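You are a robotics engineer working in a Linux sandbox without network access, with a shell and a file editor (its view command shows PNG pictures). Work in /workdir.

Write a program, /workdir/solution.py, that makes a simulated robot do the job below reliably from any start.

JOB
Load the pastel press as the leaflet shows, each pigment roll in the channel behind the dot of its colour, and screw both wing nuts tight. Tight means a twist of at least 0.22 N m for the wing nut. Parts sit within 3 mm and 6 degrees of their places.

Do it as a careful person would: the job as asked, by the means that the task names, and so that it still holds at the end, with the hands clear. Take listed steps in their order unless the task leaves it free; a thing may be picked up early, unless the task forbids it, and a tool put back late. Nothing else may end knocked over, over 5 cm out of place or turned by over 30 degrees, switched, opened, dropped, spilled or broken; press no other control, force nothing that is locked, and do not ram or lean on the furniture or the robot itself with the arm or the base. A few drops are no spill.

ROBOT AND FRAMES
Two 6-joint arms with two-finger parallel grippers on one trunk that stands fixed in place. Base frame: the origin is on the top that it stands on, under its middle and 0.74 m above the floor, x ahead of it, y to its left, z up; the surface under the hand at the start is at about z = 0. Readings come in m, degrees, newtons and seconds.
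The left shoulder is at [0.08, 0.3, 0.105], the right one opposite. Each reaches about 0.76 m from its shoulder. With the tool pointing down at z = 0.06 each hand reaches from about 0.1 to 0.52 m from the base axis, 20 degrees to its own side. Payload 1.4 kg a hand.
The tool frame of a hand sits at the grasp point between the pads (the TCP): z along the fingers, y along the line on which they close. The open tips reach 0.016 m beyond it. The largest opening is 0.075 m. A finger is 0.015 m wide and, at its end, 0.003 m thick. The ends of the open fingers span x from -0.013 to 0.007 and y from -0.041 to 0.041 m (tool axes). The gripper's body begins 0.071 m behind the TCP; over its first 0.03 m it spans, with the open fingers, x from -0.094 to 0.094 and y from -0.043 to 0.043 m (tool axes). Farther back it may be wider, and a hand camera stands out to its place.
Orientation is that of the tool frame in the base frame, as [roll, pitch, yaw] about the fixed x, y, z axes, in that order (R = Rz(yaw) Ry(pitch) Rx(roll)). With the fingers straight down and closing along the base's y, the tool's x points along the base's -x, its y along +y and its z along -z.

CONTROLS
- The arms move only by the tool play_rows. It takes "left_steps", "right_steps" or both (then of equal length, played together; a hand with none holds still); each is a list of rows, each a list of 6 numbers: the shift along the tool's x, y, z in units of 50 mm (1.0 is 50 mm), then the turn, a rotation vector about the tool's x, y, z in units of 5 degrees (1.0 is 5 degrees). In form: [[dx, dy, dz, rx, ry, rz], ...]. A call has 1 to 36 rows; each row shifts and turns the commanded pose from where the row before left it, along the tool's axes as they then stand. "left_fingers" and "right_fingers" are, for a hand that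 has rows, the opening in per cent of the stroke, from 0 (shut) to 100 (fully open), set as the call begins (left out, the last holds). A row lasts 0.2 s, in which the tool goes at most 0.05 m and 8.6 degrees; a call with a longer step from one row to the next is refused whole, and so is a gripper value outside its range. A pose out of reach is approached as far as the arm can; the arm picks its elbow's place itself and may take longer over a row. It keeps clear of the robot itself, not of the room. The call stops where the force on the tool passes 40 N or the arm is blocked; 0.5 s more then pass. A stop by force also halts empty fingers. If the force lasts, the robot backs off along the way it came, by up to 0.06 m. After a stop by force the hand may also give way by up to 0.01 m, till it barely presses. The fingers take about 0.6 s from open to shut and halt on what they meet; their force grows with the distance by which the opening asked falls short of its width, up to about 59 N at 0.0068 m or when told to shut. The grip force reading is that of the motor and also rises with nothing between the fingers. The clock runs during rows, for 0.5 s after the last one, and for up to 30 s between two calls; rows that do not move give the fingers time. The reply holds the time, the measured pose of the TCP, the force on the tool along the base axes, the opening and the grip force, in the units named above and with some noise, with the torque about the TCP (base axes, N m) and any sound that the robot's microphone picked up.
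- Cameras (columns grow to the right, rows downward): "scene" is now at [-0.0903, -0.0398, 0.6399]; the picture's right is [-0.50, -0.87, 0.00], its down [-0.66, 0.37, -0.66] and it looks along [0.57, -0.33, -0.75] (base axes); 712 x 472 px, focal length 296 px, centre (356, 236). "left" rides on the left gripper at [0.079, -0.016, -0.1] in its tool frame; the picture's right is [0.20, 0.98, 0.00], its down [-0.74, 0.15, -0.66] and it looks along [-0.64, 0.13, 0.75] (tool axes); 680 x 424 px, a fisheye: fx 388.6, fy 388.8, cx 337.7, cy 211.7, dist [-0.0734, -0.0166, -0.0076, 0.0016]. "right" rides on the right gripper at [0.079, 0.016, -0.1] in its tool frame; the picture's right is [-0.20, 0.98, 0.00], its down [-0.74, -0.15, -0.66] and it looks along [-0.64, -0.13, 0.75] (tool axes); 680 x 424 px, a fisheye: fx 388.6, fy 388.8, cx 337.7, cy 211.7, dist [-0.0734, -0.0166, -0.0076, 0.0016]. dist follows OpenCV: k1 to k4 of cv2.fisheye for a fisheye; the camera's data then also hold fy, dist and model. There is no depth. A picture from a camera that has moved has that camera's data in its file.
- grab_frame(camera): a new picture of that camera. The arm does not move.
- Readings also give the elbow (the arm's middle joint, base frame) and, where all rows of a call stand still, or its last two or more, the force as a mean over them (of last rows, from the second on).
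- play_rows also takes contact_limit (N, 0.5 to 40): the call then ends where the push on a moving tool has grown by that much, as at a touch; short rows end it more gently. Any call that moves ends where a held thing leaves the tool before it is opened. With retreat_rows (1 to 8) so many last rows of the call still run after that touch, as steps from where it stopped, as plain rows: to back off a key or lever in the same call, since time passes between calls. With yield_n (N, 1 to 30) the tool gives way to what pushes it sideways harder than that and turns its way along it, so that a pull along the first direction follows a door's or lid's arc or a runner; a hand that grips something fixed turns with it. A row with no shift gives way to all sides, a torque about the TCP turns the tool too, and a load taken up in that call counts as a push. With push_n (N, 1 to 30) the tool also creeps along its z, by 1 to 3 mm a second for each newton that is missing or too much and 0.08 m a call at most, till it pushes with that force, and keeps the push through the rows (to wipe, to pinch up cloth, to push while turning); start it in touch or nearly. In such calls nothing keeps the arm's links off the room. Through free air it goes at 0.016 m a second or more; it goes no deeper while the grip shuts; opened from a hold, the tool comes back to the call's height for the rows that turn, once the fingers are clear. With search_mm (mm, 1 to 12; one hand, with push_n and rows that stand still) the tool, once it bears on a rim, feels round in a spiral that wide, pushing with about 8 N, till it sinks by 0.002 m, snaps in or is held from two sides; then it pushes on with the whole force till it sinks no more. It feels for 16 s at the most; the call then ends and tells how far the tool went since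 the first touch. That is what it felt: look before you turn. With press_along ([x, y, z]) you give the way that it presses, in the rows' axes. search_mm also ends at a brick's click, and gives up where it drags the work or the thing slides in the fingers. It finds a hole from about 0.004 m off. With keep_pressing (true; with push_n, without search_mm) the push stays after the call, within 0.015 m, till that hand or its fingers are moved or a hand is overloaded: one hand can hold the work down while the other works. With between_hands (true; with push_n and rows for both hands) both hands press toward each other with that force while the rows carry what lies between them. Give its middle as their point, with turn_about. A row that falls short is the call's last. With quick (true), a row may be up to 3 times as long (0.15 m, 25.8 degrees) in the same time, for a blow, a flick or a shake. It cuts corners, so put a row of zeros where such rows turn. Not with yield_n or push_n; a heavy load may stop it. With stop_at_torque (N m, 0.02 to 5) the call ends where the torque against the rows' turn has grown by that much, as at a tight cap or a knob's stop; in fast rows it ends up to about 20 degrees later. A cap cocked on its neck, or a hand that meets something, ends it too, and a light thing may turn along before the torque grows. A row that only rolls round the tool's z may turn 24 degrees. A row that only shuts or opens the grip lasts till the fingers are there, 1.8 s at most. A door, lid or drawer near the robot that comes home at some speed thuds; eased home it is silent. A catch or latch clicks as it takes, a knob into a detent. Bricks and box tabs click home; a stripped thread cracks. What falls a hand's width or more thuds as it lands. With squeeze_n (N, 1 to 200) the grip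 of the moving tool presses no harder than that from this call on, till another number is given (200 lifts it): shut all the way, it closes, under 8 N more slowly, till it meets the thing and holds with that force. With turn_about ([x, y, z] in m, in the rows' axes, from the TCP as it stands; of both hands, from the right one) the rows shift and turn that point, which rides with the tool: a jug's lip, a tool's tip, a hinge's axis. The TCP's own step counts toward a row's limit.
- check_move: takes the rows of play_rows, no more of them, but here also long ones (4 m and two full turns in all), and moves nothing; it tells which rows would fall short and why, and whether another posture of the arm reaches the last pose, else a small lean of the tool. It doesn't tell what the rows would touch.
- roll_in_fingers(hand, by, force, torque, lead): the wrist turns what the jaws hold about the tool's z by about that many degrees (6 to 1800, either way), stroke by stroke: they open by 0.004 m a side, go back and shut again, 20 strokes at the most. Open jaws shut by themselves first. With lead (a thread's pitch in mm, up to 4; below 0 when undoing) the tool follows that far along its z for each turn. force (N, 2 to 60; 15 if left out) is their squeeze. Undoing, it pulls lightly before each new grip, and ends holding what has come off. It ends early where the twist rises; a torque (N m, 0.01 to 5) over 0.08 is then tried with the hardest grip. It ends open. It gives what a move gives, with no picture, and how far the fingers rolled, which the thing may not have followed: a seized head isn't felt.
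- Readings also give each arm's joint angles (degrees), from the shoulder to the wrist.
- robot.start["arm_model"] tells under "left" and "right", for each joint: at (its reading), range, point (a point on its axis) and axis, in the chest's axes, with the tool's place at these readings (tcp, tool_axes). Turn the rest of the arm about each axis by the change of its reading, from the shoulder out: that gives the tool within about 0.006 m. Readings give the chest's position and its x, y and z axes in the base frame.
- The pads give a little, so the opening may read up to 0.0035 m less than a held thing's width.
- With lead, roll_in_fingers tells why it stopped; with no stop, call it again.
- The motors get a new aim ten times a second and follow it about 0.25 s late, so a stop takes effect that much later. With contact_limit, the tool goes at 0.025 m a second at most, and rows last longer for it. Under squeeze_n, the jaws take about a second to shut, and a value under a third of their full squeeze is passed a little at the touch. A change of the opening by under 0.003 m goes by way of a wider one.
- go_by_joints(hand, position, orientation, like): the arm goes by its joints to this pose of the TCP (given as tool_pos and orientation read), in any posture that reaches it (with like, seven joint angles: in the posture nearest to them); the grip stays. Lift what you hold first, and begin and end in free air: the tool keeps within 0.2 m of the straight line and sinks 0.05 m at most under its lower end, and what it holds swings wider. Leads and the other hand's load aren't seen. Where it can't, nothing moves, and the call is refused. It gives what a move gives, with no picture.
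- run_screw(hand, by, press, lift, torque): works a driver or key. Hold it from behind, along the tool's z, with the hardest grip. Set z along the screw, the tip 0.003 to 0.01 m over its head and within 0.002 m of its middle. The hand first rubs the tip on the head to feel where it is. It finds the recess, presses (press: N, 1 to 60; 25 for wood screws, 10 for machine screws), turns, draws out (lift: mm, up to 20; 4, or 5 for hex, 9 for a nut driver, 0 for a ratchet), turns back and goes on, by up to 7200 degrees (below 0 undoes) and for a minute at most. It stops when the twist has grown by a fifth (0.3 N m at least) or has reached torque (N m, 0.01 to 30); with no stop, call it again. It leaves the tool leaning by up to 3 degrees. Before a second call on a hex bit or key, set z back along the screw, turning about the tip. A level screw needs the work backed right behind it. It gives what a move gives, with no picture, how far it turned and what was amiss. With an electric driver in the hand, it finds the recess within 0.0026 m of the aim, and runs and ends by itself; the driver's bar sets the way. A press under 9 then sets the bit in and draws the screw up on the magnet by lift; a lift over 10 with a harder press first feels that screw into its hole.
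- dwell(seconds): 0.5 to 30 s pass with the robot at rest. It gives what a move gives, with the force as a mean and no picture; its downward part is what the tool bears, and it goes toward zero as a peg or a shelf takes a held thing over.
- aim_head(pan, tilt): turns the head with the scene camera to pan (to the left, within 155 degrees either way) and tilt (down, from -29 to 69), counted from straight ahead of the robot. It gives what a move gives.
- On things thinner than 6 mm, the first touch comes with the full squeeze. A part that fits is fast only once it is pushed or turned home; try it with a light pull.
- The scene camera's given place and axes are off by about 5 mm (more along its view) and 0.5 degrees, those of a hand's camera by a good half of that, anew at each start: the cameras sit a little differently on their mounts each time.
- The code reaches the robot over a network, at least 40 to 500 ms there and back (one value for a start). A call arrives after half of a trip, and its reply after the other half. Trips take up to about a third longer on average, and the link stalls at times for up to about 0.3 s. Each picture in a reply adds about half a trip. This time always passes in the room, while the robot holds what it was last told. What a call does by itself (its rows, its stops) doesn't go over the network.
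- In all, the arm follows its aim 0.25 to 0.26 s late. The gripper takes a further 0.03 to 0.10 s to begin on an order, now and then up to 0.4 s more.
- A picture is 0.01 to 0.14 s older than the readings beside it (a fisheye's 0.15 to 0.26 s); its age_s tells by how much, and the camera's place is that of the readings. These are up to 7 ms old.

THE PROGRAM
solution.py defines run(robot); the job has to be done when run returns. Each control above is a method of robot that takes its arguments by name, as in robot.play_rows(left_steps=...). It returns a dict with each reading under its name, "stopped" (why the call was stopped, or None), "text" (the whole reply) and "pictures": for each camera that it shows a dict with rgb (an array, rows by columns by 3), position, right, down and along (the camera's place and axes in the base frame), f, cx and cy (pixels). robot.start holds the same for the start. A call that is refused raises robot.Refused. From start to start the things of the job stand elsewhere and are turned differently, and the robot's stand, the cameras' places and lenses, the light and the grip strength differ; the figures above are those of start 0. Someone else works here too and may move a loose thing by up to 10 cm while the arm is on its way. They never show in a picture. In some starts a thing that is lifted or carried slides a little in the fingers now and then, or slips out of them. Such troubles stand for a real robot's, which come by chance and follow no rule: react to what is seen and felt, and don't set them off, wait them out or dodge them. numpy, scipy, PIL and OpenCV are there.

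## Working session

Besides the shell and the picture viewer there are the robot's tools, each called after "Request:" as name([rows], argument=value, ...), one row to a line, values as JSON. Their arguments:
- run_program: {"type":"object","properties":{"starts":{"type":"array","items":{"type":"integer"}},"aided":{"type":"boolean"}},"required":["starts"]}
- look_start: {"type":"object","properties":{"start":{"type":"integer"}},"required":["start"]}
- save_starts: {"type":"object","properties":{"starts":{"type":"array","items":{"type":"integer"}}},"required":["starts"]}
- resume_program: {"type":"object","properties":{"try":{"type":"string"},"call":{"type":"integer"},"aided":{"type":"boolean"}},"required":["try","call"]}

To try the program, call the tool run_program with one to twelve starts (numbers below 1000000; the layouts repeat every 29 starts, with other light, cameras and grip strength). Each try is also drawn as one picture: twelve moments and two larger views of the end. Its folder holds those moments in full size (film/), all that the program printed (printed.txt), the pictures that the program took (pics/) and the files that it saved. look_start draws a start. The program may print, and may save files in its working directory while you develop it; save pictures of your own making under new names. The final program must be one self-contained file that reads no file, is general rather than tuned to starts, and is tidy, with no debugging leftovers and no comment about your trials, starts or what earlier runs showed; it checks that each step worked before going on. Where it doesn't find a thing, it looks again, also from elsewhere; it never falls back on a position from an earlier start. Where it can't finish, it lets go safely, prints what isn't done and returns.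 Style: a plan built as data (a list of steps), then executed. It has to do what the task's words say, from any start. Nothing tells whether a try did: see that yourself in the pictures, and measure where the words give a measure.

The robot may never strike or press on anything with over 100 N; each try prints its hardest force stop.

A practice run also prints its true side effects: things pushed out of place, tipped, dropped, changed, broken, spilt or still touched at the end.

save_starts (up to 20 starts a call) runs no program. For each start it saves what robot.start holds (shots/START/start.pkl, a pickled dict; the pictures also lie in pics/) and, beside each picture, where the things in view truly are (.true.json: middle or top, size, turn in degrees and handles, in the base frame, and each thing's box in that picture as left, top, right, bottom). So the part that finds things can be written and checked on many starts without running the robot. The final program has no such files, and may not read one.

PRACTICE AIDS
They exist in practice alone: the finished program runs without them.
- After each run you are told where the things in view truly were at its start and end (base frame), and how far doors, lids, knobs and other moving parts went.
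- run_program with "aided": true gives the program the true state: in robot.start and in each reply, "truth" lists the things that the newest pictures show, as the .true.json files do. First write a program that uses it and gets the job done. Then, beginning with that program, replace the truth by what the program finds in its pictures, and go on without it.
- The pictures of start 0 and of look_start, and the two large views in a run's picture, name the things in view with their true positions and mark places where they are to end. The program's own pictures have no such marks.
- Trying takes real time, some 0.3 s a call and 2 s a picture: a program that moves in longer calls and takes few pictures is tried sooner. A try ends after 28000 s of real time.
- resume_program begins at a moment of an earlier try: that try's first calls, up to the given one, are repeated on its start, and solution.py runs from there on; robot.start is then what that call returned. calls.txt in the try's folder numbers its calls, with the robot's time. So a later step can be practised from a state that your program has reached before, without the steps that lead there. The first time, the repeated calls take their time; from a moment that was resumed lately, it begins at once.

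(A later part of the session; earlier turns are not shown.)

```bash
cd /workdir; cat src/60_job.py src/75_rolls.py; cat dev/ed.py
```

```text
# ----------------------------------------------------------------------------------- the bench

LEAFLET, STUDS = ("sheet", "stand"), (("stud", -1), ("stud", 1))
SHEET_BOX = np.array([(-210, 0, -6), (210, SHEET_HEIGHT, 0)])
LEAFLET_PLAY = 37 * MM   # the leaflet is pushed no more once its middle has moved this far


def leaning(hand, point, heading, least=0, opening=OPEN, margin=12 * MM):
    """The most upright pose of the tool at a point that the arm can take, if there is any."""
    for lean in np.arange(least, 70, 3) * DEG:
        target = pose(pointing(heading, lean), point)
        if hand.gap(target, opening) > margin:
            return target


def beyond_board(point):
    """How far a point in the press's axes lies outside the board's edge; below zero inside it."""
    return float(np.max(np.abs(point[:2]) - BOARD_HALF))


class Job:
    """The robot, its working hand, and what is known of the things on the table."""

    def __init__(self, robot):
        self.robot, self.room, self.hand = robot, Room(), None
        self.board_seen = self.leaflet = self.first_leaflet = None
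        self.holding = self.held = self.jaws = self.taken_at = None
        self.lower = Mould("lower mould", lower_outline, "white", LOWER_HEIGHT, BED_TOP, 0.12, True)
        self.upper = Mould("upper mould", upper_outline, "steel", UPPER_HEIGHT, BED_TOP + LOWER_HEIGHT, 0.22, False)
        self.rolls = [Roll(colour) for colour in ("red", "yellow", "blue")]
        self.nuts = [Nut("first wing nut"), Nut("second wing nut")]
        self.parts = [self.lower, self.upper, *self.rolls, *self.nuts]
        self.channels = {}

    def press(self):
        return self.hand.calibration.press()

    def sheet(self):
        return self.press() @ self.leaflet @ pose(about_x(SHEET_SLANT))

    def place(self, part):
        return self.hand.tool() @ self.held if part is self.holding else self.press() @ part.spot

    def note(self, part, place):
        part.spot = None if place is None else inverse(self.press()) @ place
        self.furnish()

    def hold(self, part, held):
        """Take note that the fingers hold a part, which has this pose in the tool's axes."""
        if part is not self.holding:
            self.hand.bear(-9.81 * part.mass * UP, apply(held, part.middle))
        self.holding, self.held, self.hand.held = part, held, moved_balls(held, part.balls())
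        self.furnish()

    def still_holds(self):
        return self.holding is not None and abs(self.hand.opening() - self.jaws.width) < 3.5 * MM

    def release(self):
        part, place = self.holding, self.holding and self.place(self.holding)
        self.holding, self.hand.held = None, np.zeros((0, 4))
        self.hand.bear(np.zeros(3))
        if part:
            self.note(part, place)

    def furnish(self):
        """Enter the board, the press, the tray, the leaflet and the parts in the room."""
        press = self.press()
        boxes = {"board": ((-380, -150, 0), (380, 150, 10)), "cleats": ((-111, -67.5, 0), (111, 55.5, 18)),
                 "bed": ((-95, -52, 0), (95, 40, BED_TOP / MM)), "tray": ((TRAY[0], TRAY[2], 0), (TRAY[1], TRAY[3], 18))}
        for name, corners in boxes.items():
            self.room.put(name, press, *corners)
        for end in (-1, 1):
            self.room.put(("stud", end), press @ shift(end * STUD_X), (-4, -4, 0), (4, 4, STUD_TOP / MM))
        if self.leaflet is not None:
            self.room.put("sheet", self.sheet(), *SHEET_BOX)
            self.room.put("stand", press @ self.leaflet, (-210, 0, 0), (210, 193, 4))
        for part in self.parts:
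            self.room.remove(part.name)
            if part.spot is not None and part is not self.holding:
                self.room.put(part.name, self.place(part), part.low, part.high)

    def head_view(self, pan, tilt):
        reply = self.robot.aim_head(pan=float(pan / DEG), tilt=float(tilt / DEG))
        view = View(self.robot.grab_frame(camera="scene")["pictures"]["scene"])
        for side in ("left", "right"):
            arm = Arm(self.robot.start, side)
            hide_balls(view, arm_balls(arm, arm.solve(read_tool(reply, side))[0], hand_balls(side, 75)))
        return view

    def screen(self, view, target=None):
        """Tell a view which parts may hide the target, which is a part or else the press."""
        targets = [target] if target else self.fitted_moulds()
        view.blocks = [(self.place(part), (part.low - 1.2) * MM, (part.high + 1.2) * MM)
                       for part in self.parts if part.spot is not None and part not in targets]
        view.blocks.append((self.sheet(), SHEET_BOX[0] * MM, SHEET_BOX[1] * MM))

    def fitted_moulds(self):
        return [mould for mould in (self.lower, self.upper) if mould.fitted]

    def loaded_outline(self, eye):
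        """The press with the moulds that are in it."""
        outline = press_outline(eye)
        for mould in self.fitted_moulds():
            seat = mould.seat * UP
            outline.behind(eye, mould.low + seat / MM - 1.2, mould.high + seat / MM + 1.2)
            outline.parts.append(mould.shape(eye - seat / MM).rows() + np.pad(seat, (0, 6)))
        return outline

    def fix(self, view):
        """Improve the calibration with what the view shows of the press; tells whether it showed."""
        calibration = self.hand.calibration
        doubt = calibration.press_doubt()
        draws, tries = (9000, 8) if np.trace(doubt[:3, :3]) > (10 * MM) ** 2 else (300, 2)
        self.screen(view)
        fit = search_edges(view, self.loaded_outline, self.press(), 2 * doubt, draws, tries)
        DEV(self, None, "  fix", fit=fit, by=untwist(inverse(self.press()) @ fit.place))
        if fit.share < 0.55 or fit.count < 40:
            return False
        calibration.see_press(inverse(view.pose) @ fit.place, fit.noise())
        view.pose = calibration.camera()
        self.furnish()
        return True

    def look(self):
        view = self.hand.look()
        self.fix(view)
        return view

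    def track(self, part, view, doubt, draws=600):
        """Find a part in a view near where it is expected; tells whether it showed."""
        self.screen(view, part)
        fit = search_edges(view, part.shape, self.place(part), doubt, draws, 3)
        DEV(self, view, "track " + part.name, [(part.shape, fit.place)], fit=fit, by=untwist(inverse(self.place(part)) @ fit.place), part=part)
        shows = part.shows_in(fit)
        if shows:
            self.note(part, fit.place)
        return shows

    def discover(self, part, view, masks):
        """Search all of a view for a part, on the board or beside it."""
        self.screen(view, part)
        others = [self.place(other)[:3, 3] for other in self.parts if other.spot is not None and other is not part]
        fits = [fit for fit in part.search(view, masks, self.room)
                if beyond_board(apply(inverse(self.press()), fit.place[:3, 3])) < 0.12
                and all(np.linalg.norm(fit.place[:3, 3] - other) > 13 * MM for other in others)]
        if fits:
            fit = max(fits, key=lambda fit: (fit.share - 0.45) * np.sqrt(fit.count))
            DEV(self, view, "found " + part.name, [(part.shape, fit.place)], fit=fit, part=part)
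            self.note(part, fit.place)


def find_press(job):
    for pan in (-15, 10, -45, 40):
        fit = find_board(job.head_view(pan * DEG, 50 * DEG))
        if fit.share > 0.55 and fit.count > 120:
            job.board_seen = fit.place
            side = "left" if fit.place[1, 3] > 0 else "right"
            job.hand = Hand(job.robot, side, job.room, flat_pose(*fit.place[:2, 3], yaw_of(fit.place)))
            return job.furnish()
    raise Trouble("the work board does not show")


def perch(job, swing):
    """Draw the hand in, lift it above everything and swing the arm towards the robot's middle."""
    hand, options = job.hand, []
    start, goal = hand.joints(), np.array([-swing if hand.side == "left" else swing, -28, 80, 80, 90, 0]) * DEG
    postures = [np.array([-26, 95, 80, 90, 0]) * DEG, goal[1:]] if hand.tool()[2, 3] < 0.25 else [goal[1:]]
    for dodge in np.arange(-15, 16, 5) * DEG:
        corners = [start, *(np.append(start[0] + dodge, posture) for posture in postures), goal]
        path = [start] + [q for a, b in zip(corners, corners[1:]) for q in hand.joint_line(a, b)]
        options.append((min(hand.spare(path, 20 * MM), 0) - abs(dodge) / (5 * DEG) * MM, dodge, path))
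    DEV(job, None, "perch", options=[o[0] / MM for o in options])
    hand.run(max(options)[2])


def see_leaflet(job, pan):
    """Search the head camera's picture for the leaflet; tells whether it showed beyond doubt."""
    view = job.head_view(pan, 52 * DEG)
    fit = find_leaflet(view)
    DEV(job, view, "leaflet", [(leaflet_outline, fit.place)], fit=fit)
    if fit.share < 0.85 or fit.count < 55:
        return False
    job.leaflet = job.first_leaflet = inverse(job.board_seen) @ fit.place
    job.furnish()
    return True


def locate_leaflet(job):
    see_leaflet(job, -35 * DEG)
    for swing, pan in ((35, -35), (0, -15), (35, -60), (0, 30)):
        perch(job, swing)
        if see_leaflet(job, pan * DEG):
            return
    if job.leaflet is None:
        raise Trouble("the leaflet does not show")


def make_way(job, targets):
    """Where the arm would brush the leaflet at these poses, slide the leaflet's near end back a little."""
    hand, middle = job.hand, np.array([0, 0.0965, 0])
    links = np.vstack([hand.body(hand.arm.solve(target)[0]) for target in targets])

    def gap():
        return job.room.gap_to(LEAFLET, links)

    def moved():
        return np.linalg.norm(apply(job.leaflet, middle) - apply(job.first_leaflet, middle))
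    if gap() > 4 * MM or moved() > LEAFLET_PLAY:
        return False
    sheet = job.press() @ job.leaflet
    back, near = yaw_of(sheet) + np.pi / 2, np.sign(apply(inverse(sheet), (*hand.arm.foot, 0))[0])
    options = []
    for x, lean, roll in grid((190, 170, 140, 110), (15, 30), (-90, 90)):
        R = pointing(back, lean * DEG, roll * DEG)
        touch = pose(R, apply(sheet, on_leaflet(near * x, 65)[0] * MM) - R @ (0, 0, 0.016))
        line = [shift(*about_z(back) @ (depth * MM, 0, 0)) @ touch for depth in (-35, *range(15, 106, 10))]
        room = min(hand.gap(line[0], 0), *(hand.gap(target, 0, LEAFLET) for target in line[:5]))
        options.append((min(room, 15 * MM) + x * 1e-5, len(options), line))
    room, _, line = max(options)
    DEV(job, None, "push", options=[round(o[0] / MM) for o in options])
    if room < 5 * MM:
        return False
    hand.go(line[0], 0, 25 * MM)
    for target in line[1:]:
        if gap() > 10 * MM or moved() > LEAFLET_PLAY or hand.gap(target, 0, LEAFLET) < 3 * MM:
            break
        hand.move(target, 5 * MM, free=False)
        view = job.head_view(np.arctan2(sheet[1, 3], sheet[0, 3]), 52 * DEG)
        fit = search_edges(view, leaflet_outline, job.board_seen @ job.leaflet, spread([6, 9, 1], [0.3, 0.3, 2]))
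        job.leaflet = inverse(job.board_seen) @ fit.place
        job.furnish()
        DEV(job, view, "pushed", [(leaflet_outline, fit.place)], fit=fit, gap=gap(), moved=moved(), miss=hand.miss(target))
        if np.linalg.norm(hand.miss(target)[:3]) > 25 * MM:
            break
    hand.move(line[0], free=False)
    return True


def calibrate(job):
    """Look at the press from several sides, and at the hand's own fingers."""
    hand, views, fixed = job.hand, [], 0
    calibration = hand.calibration
    stations = [(0, 5, 0.05, 0.14), (-45, 15, 0.04, 0.13), (40, 15, 0.04, 0.13), (-20, 30, 0.02, 0.125), (0, 0, 0.09, 0.12),
                (20, 25, 0.05, 0.15), (-30, 5, 0.07, 0.13), (0, 20, 0.07, 0.16), (15, 5, 0.07, 0.13)]
    for turn, lean, back, height in stations:
        centre = job.press()[:3, 3]
        heading = hand.bearing(centre) + turn * DEG
        target = leaning(hand, centre + about_z(heading) @ (-back, 0, height), heading, lean)
        if target is None or fixed >= 5:
            continue
        hand.go(target, OPEN, 25 * MM if fixed else 45 * MM)
        views.append(hand.look())
        fixed += job.fix(views[-1])
        DEV(job, views[-1], "cal", [(press_outline, job.press())], fixed=fixed)
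        if len(views) == 3:
            blend = View(job.robot.start["pictures"][hand.side])
            blend.channels, blend.pose = np.mean([view.channels for view in views], 0), calibration.mount
            fit = search_edges(blend, fingers_outline(OPEN), np.eye(4), spread([3] * 3, [0.25] * 3))
            if fit.share > 0.5:
                calibration.see_fingers(inverse(calibration.mount) @ fit.place, fit.noise())
    if fixed < 4:
        raise Trouble("the hand's camera does not make out the press")


# --------------------------------------------------------------------------------------- rolls

ROLL_GRASPS = [pose(pointing(0, lean * DEG)) @ shift(z=-back * MM)
               for back in (12.5, 17) for lean in (15, 5, 25, -5, 35, -15, 45)]


def read_dots(job):
    """Tell from the dots on the bed which channel takes which colour."""
    channels = np.array([-1, 0, 1]) * CHANNEL_PITCH
    for turn in np.array([0, 25, -25]) * DEG:
        view = look_at(job, apply(job.press(), (0, DOT_Y, BED_TOP)), 0.22, turn)
        if view is None:
            continue
        pixels = view.project(apply(job.press(), grid(channels, DOT_Y, BED_TOP)))
        red, green, blue = (view.sample(pixels, image).ravel() for image in log_colours(view, 1.5))
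        tints = {"red": red - green, "yellow": green - blue, "blue": blue - red}
        job.channels = {colour: channels[tint.argmax()] for colour, tint in tints.items()}
        DEV(job, None, "dots", **tints)
        if view.shows(pixels).all() and len(set(job.channels.values())) == 3 and all(
                tint.max() - np.median(tint) > 0.15 for tint in tints.values()):
            return
    raise Trouble("the dots on the bed do not show")


def channel_of(job, roll):
    """Where a roll belongs."""
    return facing_out(job.hand, job.press() @ shift(job.channels[roll.colour], 0, job.upper.seat))


def lies_in_channel(job, roll):
    ends = apply(inverse(channel_of(job, roll)) @ job.place(roll), grid(0, (-0.02, 0.02), 0))
    DEV(job, None, "in channel", off=ends / MM)
    return np.abs(np.abs(ends) - (0, 0.02, 0)).max() < 3.5 * MM


def lay_roll(job):
    """Of the rolls still to go, take the one with most room round it and lay it in its channel."""
    hand, waiting = job.hand, [roll for roll in job.rolls if not roll.fitted]
    for roll in waiting:
        if roll.spot is None:
            locate(job, roll)
    roll = max(waiting, key=lambda roll: clearest_grasp(job, roll, ROLL_GRASPS)[0])
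    locate(job, roll)
    if not lies_in_channel(job, roll):
        merit, grasp = clearest_grasp(job, roll, ROLL_GRASPS)
        free_merit, free_grasp = clearest_grasp(job, roll, ROLL_GRASPS, LEAFLET)
        if merit < min(0, free_merit - 3 * MM) and make_way(job, [job.place(roll) @ free_grasp]):
            merit, grasp = clearest_grasp(job, roll, ROLL_GRASPS)
        DEV(job, None, "grasp " + roll.name, merit=merit / MM, lean=180 - tilt_of(grasp) / DEG)
        pick(job, roll, lambda place: place @ grasp, (35 * MM, 15 * MM), roll.JAWS)
        check_hold(job, hand.look())
        set_in_channel(job, roll)
    job.note(roll, channel_of(job, roll))
    roll.fitted = True


def check_rolls(job):
    """Look at all three channels once more, and lay anew what is not in its own."""
    view = look_at(job, apply(job.press(), job.upper.seat * UP), 0.2)
    for roll in job.rolls:
        roll.fitted = view is not None and job.track(roll, view, Roll.LYING / 4) and lies_in_channel(job, roll)
        if roll.fitted:
            job.note(roll, channel_of(job, roll))
    while not all(roll.fitted for roll in job.rolls):
        lay_roll(job)


def set_in_channel(job, roll):
    hand = job.hand

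    def at(height, spin):
        return raised(channel_of(job, roll), height) @ spin @ inverse(job.held)

    def merit(spin):
        room = min(hand.grasp_gap(at(height, spin), OPEN, (roll.name,)) for height in (12 * MM, 50 * MM))
        handy = pointing(yaw_of(channel_of(job, roll)), 20 * DEG)
        return min(room, 12 * MM) - 8 * MM * np.linalg.norm(rotation_vector(handy.T @ at(0, spin)[:3, :3]))
    spin = max((pose(about_z(flip) @ about_y(turn)) for flip in (0, np.pi) for turn in np.arange(0, 360, 5) * DEG), key=merit)
    DEV(job, None, "spin", merit=merit(spin) / MM, lean=180 - tilt_of(at(0, spin)) / DEG)
    hand.go(at(50 * MM, spin), margin=15 * MM)
    check_hold(job, job.look())
    hand.move(at(18 * MM, spin), 8 * MM)
    check_hold(job, job.look())
    touch = max(0.0, job.upper.seat - apply(at(0, spin), FINGER[:3] * MM)[:, 2].min())
    hand.arrive(at(max(touch + 4 * MM, 9 * MM), spin), 0.7 * MM, job.held[:3, 3])
    hand.move(at(touch - 5 * MM, spin), 2 * MM, free=False)
    DEV(job, None, "roll down", miss=hand.miss(at(0, spin), job.held[:3, 3]), touch=touch / MM)
    let_go(job, 60 * MM)
    job.note(roll, channel_of(job, roll))
    if not job.track(roll, job.look(), spread([3, 3, 3], [4, 0.01, 4])) or not lies_in_channel(job, roll):
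        raise Trouble(f"the {roll.name} does not lie in its channel")


def sub(f,a,b,n=1):
    f='/workdir/src/'+f if not f.startswith('/') else f
    s=open(f).read(); assert s.count(a)>=1,(f,a); assert n==0 or s.count(a)==1,('many',f,a); open(f,'w').write(s.replace(a,b))
```

```bash
cd /workdir; cat src/10_arm.py src/37_parts.py; cat dev/lab.py; grep -n -i "out of reach" -r runs/047_*/log.txt | head -5
```

```text
# ---------------------------------------------------------------------------------- kinematics

class Arm:
    """The six joints of one arm, from the robot's own model of it."""

    JOINTS = [0, 1, 3, 4, 5, 6]
    MARGIN = np.array([3, 3, 8, 3, 6, 3]) * DEG

    def __init__(self, start, side):
        model, chest = start["arm_model"][side], np.array(start["chest position"])
        self.rest = np.array(model["at"])[self.JOINTS] * DEG
        self.low, self.high = np.array(model["range"])[self.JOINTS].T * DEG
        self.points = np.array(model["point"])[self.JOINTS] + chest
        self.axes = unit(np.array(model["axis"])[self.JOINTS])
        self.rest_tool = pose(squared_up(np.array(model["tool_axes"]).T), model["tcp"] + chest)
        self.skews = [np.cross(np.eye(3), axis) for axis in self.axes]
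        self.foot = self.points[0, :2]

        p, a = self.points, self.axes
        wrist = p[5] + a[5] * (a[5] @ (p[4] - p[5]))
        self.wrist = apply(inverse(self.rest_tool), wrist)
        _, heading, out, side_axis, ahead, below = self._wrist_axes(self.rest_tool)
        self.shoulder = np.array([(p[1] - p[0]) @ out, p[1, 2]])
        self.upper_arm = np.linalg.norm(np.cross(p[2] - p[1], side_axis))
        self.forearm = np.linalg.norm(np.cross(p[3] - p[2], side_axis))
        self.wrist_link = np.array([(wrist - p[3]) @ ahead, (wrist - p[3]) @ below])
        own_axes = [UP, side_axis, side_axis, side_axis, ahead, self.rest_tool[:3, 2]]
        self.signs = np.sign([axis @ own for axis, own in zip(a, own_axes)])
        self.rest_angles = self._angles(self.rest_tool)[0]

    def _wrist_axes(self, tool):
        wrist = apply(tool, self.wrist)
        heading = np.arctan2(wrist[1] - self.foot[1], wrist[0] - self.foot[0])
        out = np.array([np.cos(heading), np.sin(heading), 0.0])
        side_axis = np.array([-out[1], out[0], 0.0])
        ahead = unit(cross(tool[:3, 2], side_axis))
        return wrist, heading, out, side_axis, ahead, cross(side_axis, ahead)

    def _angles(self, tool):
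        wrist, heading, out, _, ahead, below = self._wrist_axes(tool)
        end = wrist - self.wrist_link[0] * ahead - self.wrist_link[1] * below
        r, z = (end[:2] - self.foot) @ out[:2] - self.shoulder[0], end[2] - self.shoulder[1]
        a, b, span = self.upper_arm, self.forearm, np.hypot(r, z)
        elbow = np.arccos(np.clip((span ** 2 - a * a - b * b) / (2 * a * b), -1, 1))
        shoulder = np.arctan2(-z, r) - np.arctan2(b * np.sin(elbow), a + b * np.cos(elbow))
        pitch = np.arctan2(-ahead[2], ahead @ out)
        back, along = -tool[:3, 0], tool[:3, 2]
        sway = np.arctan2(cross(below, along) @ ahead, below @ along)
        roll = np.arctan2(cross(ahead, back) @ along, ahead @ back)
        angles = np.array([heading, shoulder, elbow, pitch - shoulder - elbow, sway, roll])
        return angles, max(0.0, span - a - b)

    def solve(self, tool):
        """The joint angles for a tool pose, and by how much the arm is too short for it."""
        angles, short = self._angles(tool)
        return self.rest + self.signs * wrap(angles - self.rest_angles), short

    def chain(self, q):
        """The tool pose at these joint angles, and each joint's place and axis."""
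        R, t, places, axes = np.eye(3), np.zeros(3), [], []
        for point, axis, K, turn in zip(self.points, self.axes, self.skews, q - self.rest):
            places.append(R @ point + t)
            axes.append(R @ axis)
            step = np.eye(3) + np.sin(turn) * K + (1 - np.cos(turn)) * K @ K
            t = t + R @ (point - step @ point)
            R = R @ step
        return pose(R, t) @ self.rest_tool, np.array(places), np.array(axes)

    def tool(self, q):
        return self.chain(q)[0]

    def weight_torques(self, q):
        """Roughly what each joint bears of the arm's own weight, in N m."""
        tool, p, axes = self.chain(q)
        masses = [(1, 1.4, (p[1] + p[2]) / 2), (2, 1.0, (p[2] + p[3]) / 2), (3, 0.4, p[4]),
                  (5, 0.9, apply(tool, (-0.04, 0, -0.11)))]
        torques = np.zeros(6)
        for last, mass, centre in masses:
            lever = centre - p[:last + 1]
            torques[:last + 1] -= 9.81 * mass * (axes[:last + 1, 0] * lever[:, 1] - axes[:last + 1, 1] * lever[:, 0])
        return torques

    def room(self, q):
        """How far the joints are from their usable ends; below zero when one is beyond."""
        return float(np.min(np.minimum(q - self.low, self.high - q) - self.MARGIN))


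# --------------------------------------------------------------------------------------- parts

def colour_masks(view, press):
    """Which pixels have the colour of which part, with the grey board taken as neutral."""
    red, green, blue = log_colours(view, 1.0)
    ratios = np.dstack([red - green, green - blue, blue])
    board = view.project(apply(press, grid(np.arange(-360, 361, 20), np.arange(-140, 141, 20), 10) * MM))
    board = board[view.shows(board)]
    grey = np.median(view.sample(board, ratios), 0) if len(board) > 30 else np.array([0, 0, 5.1])
    red, yellow, light = np.moveaxis(ratios - np.clip(grey, (-0.15, -0.15, 4.7), (0.15, 0.15, 5.3)), 2, 0)
    white = (light > 0.2) & (yellow < 0.15) & (light > np.percentile(light[~view.hidden], 99.7) - 0.16)
    return {"red": red > 0.55, "blue": (yellow < -0.3) & (red < -0.2), "yellow": (yellow > 0.7) & (light + yellow > -0.9),
            "brass": (yellow > 0.36) & (red < 0.6 * yellow), "white": white, "ground": (light > -0.25) & ~white,
            "steel": (np.abs(red - 0.03) < 0.09) & (np.abs(yellow - 0.04) < 0.11) & (light < -0.18) & (light > -1.1)}


def patches(view, mask, room, radius, area):
    """Where a ball of that radius would rest to make one of a mask's patches that is about as large as `area`."""
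    mask = cv2.morphologyEx((mask & ~view.hidden).astype(np.uint8), cv2.MORPH_CLOSE, np.ones((5, 5), np.uint8))
    _, _, stats, centres = cv2.connectedComponentsWithStats(mask)
    found = []
    for floor in (0, BOARD_TOP, 18 * MM, BED_TOP, BED_TOP + LOWER_HEIGHT, NUT_SEAT):
        points = view.on_plane(centres[1:], floor + radius)
        ranges = np.linalg.norm(points - view.pose[:3, 3], axis=1)
        sizes = stats[1:, cv2.CC_STAT_AREA] * (ranges / view.focal[0]) ** 2 / area
        found += [point for point in points[(ranges < 0.42) & (sizes > 0.3) & (sizes < 2.2)]
                  if abs(room.gap(np.array([(*point, radius)]), ("sheet", "mast"))) < 5 * MM]
    return found


def tumbled(place):
    return tilt_of(place) > 14 * DEG


def tips_down(lean, clearance):
    """A leaning tool astride the origin, with its fingertips `clearance` above it."""
    R = pointing(0, lean)
    return pose(R, (-(R @ (0, 0, 11 * MM))[0], 0, clearance - (FINGER[:3] * MM @ R[2]).min()))


class Jaws(NamedTuple):
    """How far the fingers open for a grip, what they read once they hold, and their squeeze in N."""
    opening: float
    width: float
    squeeze: float


class Part:
    """A loose part of the press: its look, its box in mm, and its place in the press's axes.

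    A part that was not where it was expected counts as upset: it may lie in some odd way.
    """

    def __init__(self, name, shape, colour, low, high, mass):
        self.name, self.shape, self.colour, self.mass = name, shape, colour, mass
        self.low, self.high = np.array(low, float), np.array(high, float)
        self.middle = (self.low + self.high) / 2 * MM
        self.spot, self.fitted, self.upset = None, False, False

    def search(self, view, masks, room):
        """The fits of this part wherever the view shows something like it."""
        fits = [search_edges(view, self.shape, place, doubt, 600, 3) for place, doubt in self.guesses(view, masks, room)]
        fits = [fit_edges(view, self.shape, fit.place if tumbled(fit.place) else levelled(fit.place),
                          self.doubt(fit.place), fit.place, (3, 2, 2)) for fit in fits]
        return [fit for fit in fits if self.shows_in(fit) and self.coloured(view, masks, fit.place)]

    def doubt(self, place):
        """How far from that place the part is looked for."""
        return spread([5, 5, 5], [8, 8, 8]) if tumbled(place) else self.LYING

    def settled(self, place, eye, room):
        return place

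    def coloured(self, view, masks, place):
        """Whether the view has the part's colour at enough of the points that must have it."""
        pixels = view.project(apply(place, self.core))
        return view.sample(pixels, masks[self.colour].astype(np.float32))[view.shows(pixels)].sum() >= 4

    def shows_in(self, fit, hemmed_in=False):
        """Whether a fit is good enough; less is asked where fingers or a mould cover much of the part."""
        return fit.share > (0.3 if hemmed_in else self.LEAST_SHARE) and fit.count > self.LEAST_COUNT

    def balls(self):
        radius = (self.high - self.low).min() / 2
        corners = zip(self.low + radius, self.high - radius)
        centres = grid(*(np.linspace(a, b, 1 + int(np.ceil((b - a) / (2 * radius)))) for a, b in corners))
        return np.column_stack([centres, np.full(len(centres), radius)]) * MM


class Hook(NamedTuple):
    """A point at the top of a mould by which a fingertip can move it, and the side from which the tip comes."""

    kind: str
    point: tuple
    out: tuple = (0, 0, 1)


class Mould(Part):
    LYING, HELD = spread([8, 8, 4], [3, 2.5, 5]), spread([2.5, 1, 2.5], [2, 3, 1])
    LEAST_SHARE, LEAST_COUNT = 0.5, 50
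    JAWS = Jaws(OPEN, 57.8 * MM, 200)

    def __init__(self, name, shape, colour, height, seat, mass, channels_up):
        super().__init__(name, shape, colour, (-83, -29, 0), (83, 29, height / MM), mass)
        self.height, self.seat = height, seat
        self.hooks = []
        for end in (-1, 1):
            self.hooks += [Hook("hole", (end * STUD_X, 0, height)), Hook("wall", (end * 83 * MM, 0, height), (end, 0, 0))]
            for side in (-1, 1):
                self.hooks += [Hook("wall", (end * x * MM, side * 29 * MM, height), (0, side, 0)) for x in (20, 60)]
                self.hooks += [Hook("channel", (end * CHANNEL_PITCH, side * 18 * MM, height))] * channels_up
        self.core = grid((-58, -52, 52, 58), (-18, 0, 18), height / MM) * MM

    def guesses(self, view, masks, room):
        """Where the view shows an oblong of the mould's colour with board or table round it."""
        image = cv2.GaussianBlur(np.dstack([masks[self.colour], masks["ground"]]).astype(np.float32), (0, 0), 1.5)
        along, across, top = (-70, -52, -17, 17, 52, 70), (-14, 14), self.height / MM + 7
        inner, outer = (np.vstack([grid(along, (-29 - way, 29 + way), top), grid((-83 - way, 83 + way), across, top)])
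                        for way in (-9, 11))

        def merit(places):
            (a, a_shows), (b, b_shows) = (sample_at(view, image, points, places) for points in (inner, outer))
            return (a_shows * (a[..., 0] - 0.5 + b_shows * a[..., 0] * (b[..., 1] - b[..., 0]))).mean(1)
        middle = view.on_plane(view.centre - (0, 90), top * MM)[:2]
        places = best_places(merit, 3, (0.016, 0.016, 7.5 * DEG), (*middle - 0.3, 0), (*middle + 0.3, np.pi))
        good = merit(np.array([(*place[:2, 3], yaw_of(place)) for place in places])) > (0.1 if self.upset else 0.4)
        places = [raised(place, 7 * MM) for place, ok in zip(places, good) if ok]
        found = [(place, spread([6, 6, 4], [4, 3, 3])) for place in places]
        for place in places * self.upset:
            for nearer, pitch in grid((0.06, 0.16), (-18, 0, 18), 0)[:, :2]:
                propped = shift(*nearer * (view.pose - place)[:3, 3]) @ place @ pose(about_y(pitch * DEG))
                found.append((propped, spread([8, 8, 8], [12, 8, 6])))
        return found

    def settled(self, place, eye, room):
        """A mould that seems sunk into the board is nearer along the line of sight than it looks."""
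        underside = np.pad(grid(np.linspace(-75, 75, 9), (-21, 21), 4) * MM, ((0, 0), (0, 1)))
        nearer = (shift(*part * (eye - place[:3, 3])) @ place for part in np.arange(0, 0.15, 0.005))
        return next((place for place in nearer if room.gap_to(("table", "board"), moved_balls(place, underside)) > 0), place)


class Roll(Part):
    LYING, HELD = spread([5, 5, 6], [6, 0.01, 10]), spread([2.5, 0.3, 2.5], [2, 0.01, 2])
    LEAST_SHARE, LEAST_COUNT = 0.55, 15
    JAWS = Jaws(58 * MM, 44.4 * MM, 10)

    def __init__(self, colour):
        super().__init__(colour + " roll", partial(roll_outline, colour), colour, (-8, -22.5, -8), (8, 22.5, 8), 0.015)
        self.core = grid(0, (-17, -8, 0, 8, 17), 0) * MM

    def guesses(self, view, masks, room):
        points = patches(view, masks[self.colour], room, ROLL_RADIUS, 2 * ROLL_RADIUS * ROLL_LENGTH)
        return [(flat_pose(*point[:2], yaw, point[2]), spread([4, 4, 6], [12 if self.upset else 4, 0.01, 15]))
                for point in points for yaw in np.arange(4) * np.pi / 4]

    def doubt(self, place):
        return self.LYING

    def settled(self, place, eye, room):
        """A roll that seems to hover is farther along the line of sight than it looks."""
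        ray, hover = place[:3, 3] - eye, room.gap(np.array([(*place[:3, 3], ROLL_RADIUS)]), (self.name,))
        return shift(*ray * 0.65 * hover / -ray[2]) @ place if -3 * MM < hover < 9 * MM else place


class Nut(Part):
    LYING, HELD = spread([5, 5, 4], [1, 1, 10]), spread([1.5, 0.3, 1.5], [1, 2, 2])
    LEAST_SHARE, LEAST_COUNT = 0.65, 20
    JAWS, BY_WING_ENDS = Jaws(40 * MM, 16.5 * MM, 200), Jaws(56 * MM, 39.5 * MM, 15)

    def __init__(self, name):
        super().__init__(name, nut_outline, "brass", (-20.5, -9, 0), (20.5, 9, 25), 0.02)
        self.core = np.vstack([grid((-15, 15), 0, (14, 19)), grid((-7, 7), 0, 7)]) * MM

    def guesses(self, view, masks, room):
        standing = [(about_z(k * np.pi / 4), spread([4, 4, 3], [1, 1, 15])) for k in range(4)]
        fallen = [(about_z(k * np.pi / 5) @ about_x(100 * DEG), spread([3, 3, 3], [14, 14, 14])) for k in range(10)]
        return [(pose(R, point) @ shift(z=-10 * MM), doubt) for R, doubt in standing + fallen * self.upset
                for point in patches(view, masks[self.colour], room, 10 * MM, 500 * MM ** 2)]


"""dev harness: call counting, logging, checkpoints"""
import dv
from dv import *
import time,re
RUN=os.path.basename(os.getcwd()); START=int(re.search(r'start(\d+)',RUN).group(1)) if 'start' in RUN else -1
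LOG=open('log.txt','a',buffering=1) if START>=0 else sys.stdout
def log(*a): print(*a,file=LOG)
class Spy:
    def __init__(s,robot,n=0): s.r=robot; s.n=n; s.start=robot.start; s.Refused=robot.Refused; s.truth={}; s.note(robot.start)
    def note(s,r):
        for t in r.get('truth') or []: s.truth.setdefault(t['name'],[])
        names={t['name'] for t in r.get('truth') or []}
        for n in names: s.truth[n]=[t for t in r['truth'] if t['name']==n]
    def __getattr__(s,k):
        if k.startswith('__') or k=='r': raise AttributeError(k)
        f=getattr(s.r,k)
        def g(**kw):
            s.n+=1; r=f(**kw); s.note(r)
            if r.get('stopped'): log('   STOP',s.n,r['stopped'])
            for l in r.get('text','').split('\n'):
                if k!='grab_frame' and l and not re.match(r'(time_s|left|right|chest|head|stops so|stopped in)',l): log('   text',s.n,l)
            return r
        return g
    def __getstate__(s): return {}
def save(name,robot,*things):
    os.makedirs('/workdir/ck',exist_ok=True); pickle.dump((robot.n,robot.truth,things),open(f'/workdir/ck/{START}_{name}.pkl','wb')); log('CHECKPOINT',name,robot.n)
def restore(name,robot):
    n,truth,things=pickle.load(open(f'/workdir/ck/{START}_{name}.pkl','rb')); spy=Spy(robot,n); spy.truth={**truth,**spy.truth}
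    for t in things:
        if hasattr(t,'robot'): t.robot=spy
        if getattr(t,'hand',None): t.hand.robot=spy
    return (spy,*things)
def shot(robot,view,items,tag=''):
    os.makedirs('dbg',exist_ok=True); cv2.imwrite(f'dbg/{robot.n:04d}{tag}.jpg',draw(view,items,k=2,full=True,gamma=.8),[1,80])
def keep(robot,view,**kw):
    os.makedirs('views',exist_ok=True); d={k:v for k,v in view.__dict__.items() if k not in('channels','edge_distances')}; pickle.dump((d,kw),open(f'views/{robot.n:04d}.pkl','wb'))
def load_view(f):
    d,kw=pickle.load(open(f,'rb')); v=View(dict(rgb=d['rgb'],right=[1,0,0],down=[0,1,0],along=[0,0,1],position=[0,0,0],f=1,cx=0,cy=0)); v.__dict__.update(d); return v,kw
def true_place(t,dz): return flat_pose(*t['centre'][:2],t['yaw']*DEG,t['centre'][2]-dz)
NAMES={'lower mould':'lower mould','upper mould':'steel-backed upper mould','red roll':'red pigment roll','blue roll':'blue pigment roll','yellow roll':'yellow pigment roll','first wing nut':'wing nut','second wing nut':'wing nut'}
def _dev(job,view,tag,items=(),**kw):
    if tag=='TROUBLE':
        import traceback; kw['why']=kw['why'][:130]+' @ '+'>'.join(f.name for f in traceback.extract_tb(sys.exc_info()[2])[1:])
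    r=job.robot; f=kw.pop('fit',None); part=kw.pop('part',None)
    for k in ('by','miss','now','spot'):
        if k in kw: kw[k]=np.r_[kw[k][:3]/MM,kw[k][3:]/DEG]
    if part is not None and 'press work board' in r.truth and NAMES[part.name] in r.truth:
        b=r.truth['press work board'][0]; C=job.press()@inverse(flat_pose(*b['centre'][:2],b['yaw']*DEG)); c=apply(f.place,part.middle)
        kw['true']=min([(apply(C,t['centre'])-c)/MM for t in r.truth[NAMES[part.name]]],key=np.linalg.norm)
    log(r.n,tag,*([f'share {f.share:.2f} n {f.count}'] if f else []),*[f'{k}='+(np.array2string(np.asarray(v,float),precision=1 if k in('by','miss','now','spot','true','F','off') else 3,separator=' ').replace('\n','') if not isinstance(v,str) else v) for k,v in kw.items()])
    if view is not None:
        shot(r,view,items,tag.replace(' ','_')); keep(r,view,tag=tag,truth=r.truth,press=job.press() if job.hand else None,leaflet=job.leaflet,items=[p for _,p in items])
dv.DEV=_dev
def status(hand,T,tag=''):
    log(tag,hand.robot.n,'miss',hand.miss(T,(0,0,0),np.r_[[1/MM]*3,[1/DEG]*3]),'F',hand.force(),hand.torque(),'load',round(hand.load,3),'open',hand.opening())
def truth_place(job,name,k=0,t=None):
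    """true place (underside origin) in the calibrated frame"""
    T=job.robot.truth; b=T['press work board'][0]; B=flat_pose(*b['centre'][:2],b['yaw']*DEG)
    t=t or (T[name][k] if name in T else [t for t in truth_of(START%29) if t['name']==name][k])
    return job.press()@inverse(B)@true_place(t,t['size'][2]/2)
def block(v,place,h): v.blocks.append((place,np.array([-.0845,-.0305,-.0015]),np.array([.0845,.0305,h+.0015])))
def find(job,shape,T,D,tag='',draws=1500,v=None):
    v=v or job.hand.look(); f=search_edges(v,shape,T,D,draws); _dev(job,v,tag,[(shape,f.place)],fit=f,moved=six(inverse(T)@f.place).round(1)); return f.place

def guarded(f):
    def run(robot):
        try: f(robot)
        except Exception as e:
            import traceback; log(traceback.format_exc()); print('FAILED',type(e).__name__,e)
    return run
def steps(robot,first=0,last=99,ck=None,extra={}):
    if first or ck: robot,job=restore(ck or f's{first}',robot)
    else: job=Job(Spy(robot))
    t0=time.process_time()
    for i,step in enumerate(plan(job)):
        if not first<=i<=last: continue
        if i in extra: carry_out(job,'extra',extra[i])
        if i>=5: save(f's{i}',job.robot,job)
        log('STEP',i,step[0],'cpu',round(time.process_time()-t0))
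        if not carry_out(job,*step): print('NOT DONE',i,step[0]); return
    if last<99: save(f's{last+1}',job.robot,job)
    print('done, cpu',round(time.process_time()-t0)); return job


def drop_nut(job,k=0,lean=-35,height=.03):
    """test only: let a nut fall over"""
    nut,hand=job.nuts[k],job.hand; locate(job,nut)
    if tilt_of(job.place(nut))<.5:
        spot=free_spot(job,nut); _,g=clearest_grasp(job,nut,[tips_down(35*DEG,2*MM)])
        pick(job,nut,lambda p:levelled(p)@g,(45*MM,22*MM),nut.JAWS)
        hand.go(pose(pointing(hand.bearing(spot)+1.3,lean*DEG),(*spot,.03+height))); job.release(); hand.grip(.05,4); let_go(job,.05); job.note(nut,flat_pose(*spot,0,.01))
def nut_test(job):
    for h in (.02,.05,.08):
        drop_nut(job,0,-35,h); nut=job.nuts[0]
        for _ in range(4):
            locate(job,nut); log('NUT tilt',round(tilt_of(job.place(nut))/DEG),[t['centre'] for t in job.robot.truth['wing nut']])
            if tilt_of(job.place(nut))<40*DEG: break
            stand_up(job,nut)
4:{'stopped': None, 'time_s': 14.7, 'left hand out of reach, approached as far as the arm can': 'row 3 (row 3: joint 4 at its end (1 is at the shoulder); short by 0.004 m and 1.0 degrees)', "left joints allow a turn about the tool's z of": [50.0, -10.0], 'truth': [{'name': 'lower mould', 'centre': [0.767, -0.455, 0.019], 'size': [0.166, 0.058, 0.018], 'yaw': -83.0, 'tilt': 0, 'foot_top_z': [0.01, 0.028]}, {'name': 'steel-backed upper mould', 'centre': [0.552, -0.519, 0.02], 'size': [0.166, 0.058, 0.02], 'yaw': 159.0, 'tilt': 0, 'foot_top_z': [0.01, 0.03]}, {'name': 'blue pigment roll', 'centre': [0.242, -0.168, 0.026], 'size': [0.016, 0.045, 0.016], 'yaw': 135.0, 'tilt': 0, 'foot_top_z': [0.018, 0.034]}, {'name': 'yellow pigment roll', 'centre': [0.203, -0.129, 0.026], 'size':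 [0.016, 0.045, 0.016], 'yaw': 135.0, 'tilt': 0, 'foot_top_z': [0.018, 0.034]}, {'name': 'red pigment roll', 'centre': [0.281, -0.207, 0.026], 'size': [0.016, 0.045, 0.016], 'yaw': 135.0, 'tilt': 0, 'foot_top_z': [0.018, 0.034]}, {'name': 'wing nut', 'centre': [0.351, -0.115, 0.023], 'size': [0.041, 0.018, 0.025], 'yaw': 135.0, 'tilt': 0, 'foot_top_z': [0.01, 0.035]}, {'name': 'wing nut', 'centre': [0.29, -0.035, 0.023], 'size': [0.041, 0.018, 0.025], 'yaw': -29.0, 'tilt': 0, 'foot_top_z': [0.01, 0.035]}, {'name': 'press bed', 'centre': [0.455, -0.323, 0.042], 'size': [0.19, 0.092, 0.064], 'yaw': 135.0, 'tilt': 0, 'foot_top_z': [0.01, 0.074]}, {'name': 'press work board', 'centre': [0.45, -0.327, 0.011], 'size': [0.76, 0.3, 0.021], 'yaw': 135.0, 'tilt': 0, 'foot_top_z': [0.0, 0.021]}, {'name': 'leaflet', 'centre': [0.242, -0.561, 0.133], 'size': [0.42, 0.193, 0.265], 'yaw': 138.0, 'tilt': 0, 'foot_top_z': [0.0, 0.265]}]} [ 0.5 10.  77.3 80.  89.4 60. ] [  0.6  10.5  76.9  87.4  89.5 -59.8]
5:{'stopped': None, 'time_s': 18.0, 'left hand out of reach, approached as far as the arm can': 'row 13 (row 13: joint 6 at its end (1 is at the shoulder); short by 0.004 m and 6.0 degrees)', "left joints allow a turn about the tool's z of": [0.0, -70.0], 'truth': [{'name': 'lower mould', 'centre': [0.767, -0.455, 0.019], 'size': [0.166, 0.058, 0.018], 'yaw': -83.0, 'tilt': 0, 'foot_top_z': [0.01, 0.028]}, {'name': 'steel-backed upper mould', 'centre': [0.552, -0.519, 0.02], 'size': [0.166, 0.058, 0.02], 'yaw': 159.0, 'tilt': 0, 'foot_top_z': [0.01, 0.03]}, {'name': 'blue pigment roll', 'centre': [0.242, -0.168, 0.026], 'size': [0.016, 0.045, 0.016], 'yaw': 135.0, 'tilt': 0, 'foot_top_z': [0.018, 0.034]}, {'name': 'yellow pigment roll', 'centre': [0.203, -0.129, 0.026], 'size': [0.016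, 0.045, 0.016], 'yaw': 135.0, 'tilt': 0, 'foot_top_z': [0.018, 0.034]}, {'name': 'red pigment roll', 'centre': [0.281, -0.207, 0.026], 'size': [0.016, 0.045, 0.016], 'yaw': 135.0, 'tilt': 0, 'foot_top_z': [0.018, 0.034]}, {'name': 'wing nut', 'centre': [0.351, -0.115, 0.023], 'size': [0.041, 0.018, 0.025], 'yaw': 135.0, 'tilt': 0, 'foot_top_z': [0.01, 0.035]}, {'name': 'wing nut', 'centre': [0.29, -0.035, 0.023], 'size': [0.041, 0.018, 0.025], 'yaw': -29.0, 'tilt': 0, 'foot_top_z': [0.01, 0.035]}, {'name': 'press bed', 'centre': [0.455, -0.323, 0.042], 'size': [0.19, 0.092, 0.064], 'yaw': 135.0, 'tilt': 0, 'foot_top_z': [0.01, 0.074]}, {'name': 'press work board', 'centre': [0.45, -0.327, 0.011], 'size': [0.76, 0.3, 0.021], 'yaw': 135.0, 'tilt': 0, 'foot_top_z': [0.0, 0.021]}, {'name': 'leaflet', 'centre': [0.242, -0.561, 0.133], 'size': [0.42, 0.193, 0.265], 'yaw': 138.0, 'tilt': 0, 'foot_top_z': [0.0, 0.265]}]} [  0.5  10.   77.3  80.   89.4 -60. ] [  -1.1   10.5   77.4   82.1   98.4 -117.2]
6:{'stopped': None, 'time_s': 19.4, 'left hand out of reach, approached as far as the arm can': 'row 3 (row 3: joint 4, 6 at its end (1 is at the shoulder); short by 0.018 m and 4.0 degrees)', "left joints allow a turn about the tool's z of": [0.0, -10.0], 'truth': [{'name': 'lower mould', 'centre': [0.767, -0.455, 0.019], 'size': [0.166, 0.058, 0.018], 'yaw': -83.0, 'tilt': 0, 'foot_top_z': [0.01, 0.028]}, {'name': 'steel-backed upper mould', 'centre': [0.552, -0.519, 0.02], 'size': [0.166, 0.058, 0.02], 'yaw': 159.0, 'tilt': 0, 'foot_top_z': [0.01, 0.03]}, {'name': 'blue pigment roll', 'centre': [0.242, -0.168, 0.026], 'size': [0.016, 0.045, 0.016], 'yaw': 135.0, 'tilt': 0, 'foot_top_z': [0.018, 0.034]}, {'name': 'yellow pigment roll', 'centre': [0.203, -0.129, 0.026], 'size': [0.016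, 0.045, 0.016], 'yaw': 135.0, 'tilt': 0, 'foot_top_z': [0.018, 0.034]}, {'name': 'red pigment roll', 'centre': [0.281, -0.207, 0.026], 'size': [0.016, 0.045, 0.016], 'yaw': 135.0, 'tilt': 0, 'foot_top_z': [0.018, 0.034]}, {'name': 'wing nut', 'centre': [0.351, -0.115, 0.023], 'size': [0.041, 0.018, 0.025], 'yaw': 135.0, 'tilt': 0, 'foot_top_z': [0.01, 0.035]}, {'name': 'wing nut', 'centre': [0.29, -0.035, 0.023], 'size': [0.041, 0.018, 0.025], 'yaw': -29.0, 'tilt': 0, 'foot_top_z': [0.01, 0.035]}, {'name': 'press bed', 'centre': [0.455, -0.323, 0.042], 'size': [0.19, 0.092, 0.064], 'yaw': 135.0, 'tilt': 0, 'foot_top_z': [0.01, 0.074]}, {'name': 'press work board', 'centre': [0.45, -0.327, 0.011], 'size': [0.76, 0.3, 0.021], 'yaw': 135.0, 'tilt': 0, 'foot_top_z': [0.0, 0.021]}, {'name': 'leaflet', 'centre': [0.242, -0.561, 0.133], 'size': [0.42, 0.193, 0.265], 'yaw': 138.0, 'tilt': 0, 'foot_top_z': [0.0, 0.265]}]} [ 0.5 10.  77.3 80.  89.4 60. ] [  -2.4   10.5   77.2   87.2  107.7 -117.3]
```

```bash
cd /workdir; head -c 1200 runs/046_start238/calls.txt; echo; grep -c -i "reach" runs/046_*/calls.txt; grep -n TROUBLE runs/046_*/log.txt | cut -c1-230
```

```text
1 1.2 s aim_head
2 1.4 s grab_frame
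3 3.8 s aim_head
4 4.0 s grab_frame
5 13.2 s play_rows
6 14.1 s play_rows
7 15.3 s aim_head
8 15.5 s grab_frame
9 20.7 s play_rows
10 22.1 s aim_head
11 22.4 s grab_frame
12 27.6 s play_rows
13 29.3 s aim_head
14 29.5 s grab_frame
15 36.2 s play_rows
16 36.5 s grab_frame
17 40.9 s play_rows
18 41.1 s grab_frame
19 45.8 s play_rows
20 46.0 s grab_frame
21 50.3 s play_rows
22 50.5 s grab_frame
23 54.2 s play_rows
24 54.4 s grab_frame
25 57.3 s play_rows
26 57.5 s grab_frame
27 62.6 s play_rows
28 62.8 s grab_frame
29 72.4 s play_rows
30 73.5 s play_rows
31 73.7 s grab_frame
32 84.7 s play_rows
33 84.8 s grab_frame
34 88.0 s play_rows
35 88.2 s grab_frame
36 90.9 s play_rows
37 91.1 s grab_frame
38 93.3 s play_rows
39 93.5 s grab_frame
40 99.1 s play_rows
41 100.6 s play_rows
42 102.1 s play_rows
43 103.6 s play_rows
44 105.7 s play_rows
45 108.0 s play_rows
46 108.1 s grab_frame
47 113.2 s play_rows
48 113.4 s grab_frame
49 116.7 s play_rows
50 119.0 s play_rows
51 119.2 s grab_frame
52 123.1 s play_rows
53 123.3 s grab_frame
54 125.7 s play_rows
55 125.9 s grab_frame
56 129.8 s play_rows
57 133.1 s play_rows
58 133.3 s grab_frame
59 137.2 s play_r
runs/046_start237/calls.txt:0
runs/046_start238/calls.txt:0
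runs/046_start241/calls.txt:0
runs/046_start243/calls.txt:0
runs/046_start245/calls.txt:0
runs/046_start247/calls.txt:0
runs/046_start248/calls.txt:0
runs/046_start251/calls.txt:0
runs/046_start254/calls.txt:0
runs/046_start256/calls.txt:0
runs/046_start257/calls.txt:0
runs/046_start260/calls.txt:0
runs/046_start238/log.txt:58:55 TROUBLE why=set the lower mould on the studs: the lower mould is not where it was seen @ fit_mould>within_grasp>carry_closer>pick>close_in
runs/046_start238/log.txt:68:70 TROUBLE why=set the lower mould on the studs: stopped in row 9 (right hand): the held thing left the tool @ fit_mould>within_grasp>carry_closer>go>run>_play>_take
runs/046_start238/log.txt:235:264 TROUBLE why=screw the far wing nut tight: the first wing nut binds before it is down @ fit_nut>tighten
runs/046_start238/log.txt:264:303 TROUBLE why=screw the far wing nut tight: the first wing nut does not show on its stud @ fit_nut>tighten>stroke>see_on_stud
runs/046_start238/log.txt:274:315 TROUBLE why=screw the far wing nut tight: stopped in row 6 (right hand): the force on the tool passed its limit at 46 N (the readings are from @ fit_nut>locate>survey>look_at>go>run>_play>_take
runs/046_start238/log.txt:306:345 TROUBLE why=screw the far wing nut tight: the first wing nut is not where it was seen @ fit_nut>stand_up>pick>close_in
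runs/046_start238/log.txt:312:350 TROUBLE why=screw the far wing nut tight: the first wing nut is not where it was seen @ fit_nut>stand_up>pick>close_in
runs/046_start243/log.txt:76:80 TROUBLE why=lay the first roll: the fingers did not close on the red roll @ lay_roll>pick
runs/046_start243/log.txt:222:238 TROUBLE why=set the upper mould on the studs: the upper mould is not where it was seen @ fit_mould>within_grasp>pull_closer>close_in
runs/046_start243/log.txt:267:294 TROUBLE why=set the upper mould on the studs: the upper mould is not where it was seen @ fit_mould>within_grasp>carry_closer>pick>close_in
runs/046_start243/log.txt:286:317 TROUBLE why=set the upper mould on the studs: the upper mould is not where it was seen @ fit_mould>within_grasp>carry_closer>pick>close_in
runs/046_start243/log.txt:385:455 TROUBLE why=set the upper mould on the studs: the upper mould has turned in the fingers @ fit_mould>set_on_studs>measure
runs/046_start245/log.txt:182:187 TROUBLE why=set the upper mould on the studs: stopped in row 18 (right hand): the arm was blocked (hand on something outside) @ fit_mould>within_grasp>pull_closer>run>_play>_take
runs/046_start245/log.txt:196:203 TROUBLE why=set the upper mould on the studs: stopped in row 12 (right hand): the arm was blocked (hand on something outside) @ fit_mould>within_grasp>pull_closer>run>_play>_take
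runs/046_start247/log.txt:191:215 TROUBLE why=set the upper mould on the studs: there is no clear way for the arm @ fit_mould>within_grasp>carry_closer>pick>close_in>go>route
runs/046_start247/log.txt:195:218 TROUBLE why=set the upper mould on the studs: there is no clear way for the arm @ fit_mould>within_grasp>carry_closer>pick>close_in>go>route
runs/046_start247/log.txt:199:221 TROUBLE why=set the upper mould on the studs: there is no clear way for the arm @ fit_mould>within_grasp>carry_closer>pick>close_in>go>route
runs/046_start247/log.txt:203:224 TROUBLE why=set the upper mould on the studs: there is no clear way for the arm @ fit_mould>within_grasp>carry_closer>pick>close_in>go>route
runs/046_start247/log.txt:207:227 TROUBLE why=set the upper mould on the studs: there is no clear way for the arm @ fit_mould>within_grasp>carry_closer>pick>close_in>go>route
runs/046_start251/log.txt:150:154 TROUBLE why=set the upper mould on the studs: stopped in row 12 (left hand): the arm was blocked (hand on something outside) @ fit_mould>within_grasp>pull_closer>run>_play>_take
runs/046_start256/log.txt:210:226 TROUBLE why=set the upper mould on the studs: stopped in row 12 (left hand): the held thing left the tool @ fit_mould>within_grasp>carry_closer>go>run>_play>_take
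runs/046_start257/log.txt:76:77 TROUBLE why=lay the first roll: the fingers did not close on the red roll @ lay_roll>pick
runs/046_start257/log.txt:162:157 TROUBLE why=set the upper mould on the studs: stopped in row 18 (left hand): the arm was blocked (hand on something outside) @ fit_mould>within_grasp>pull_closer>run>_play>_take
```

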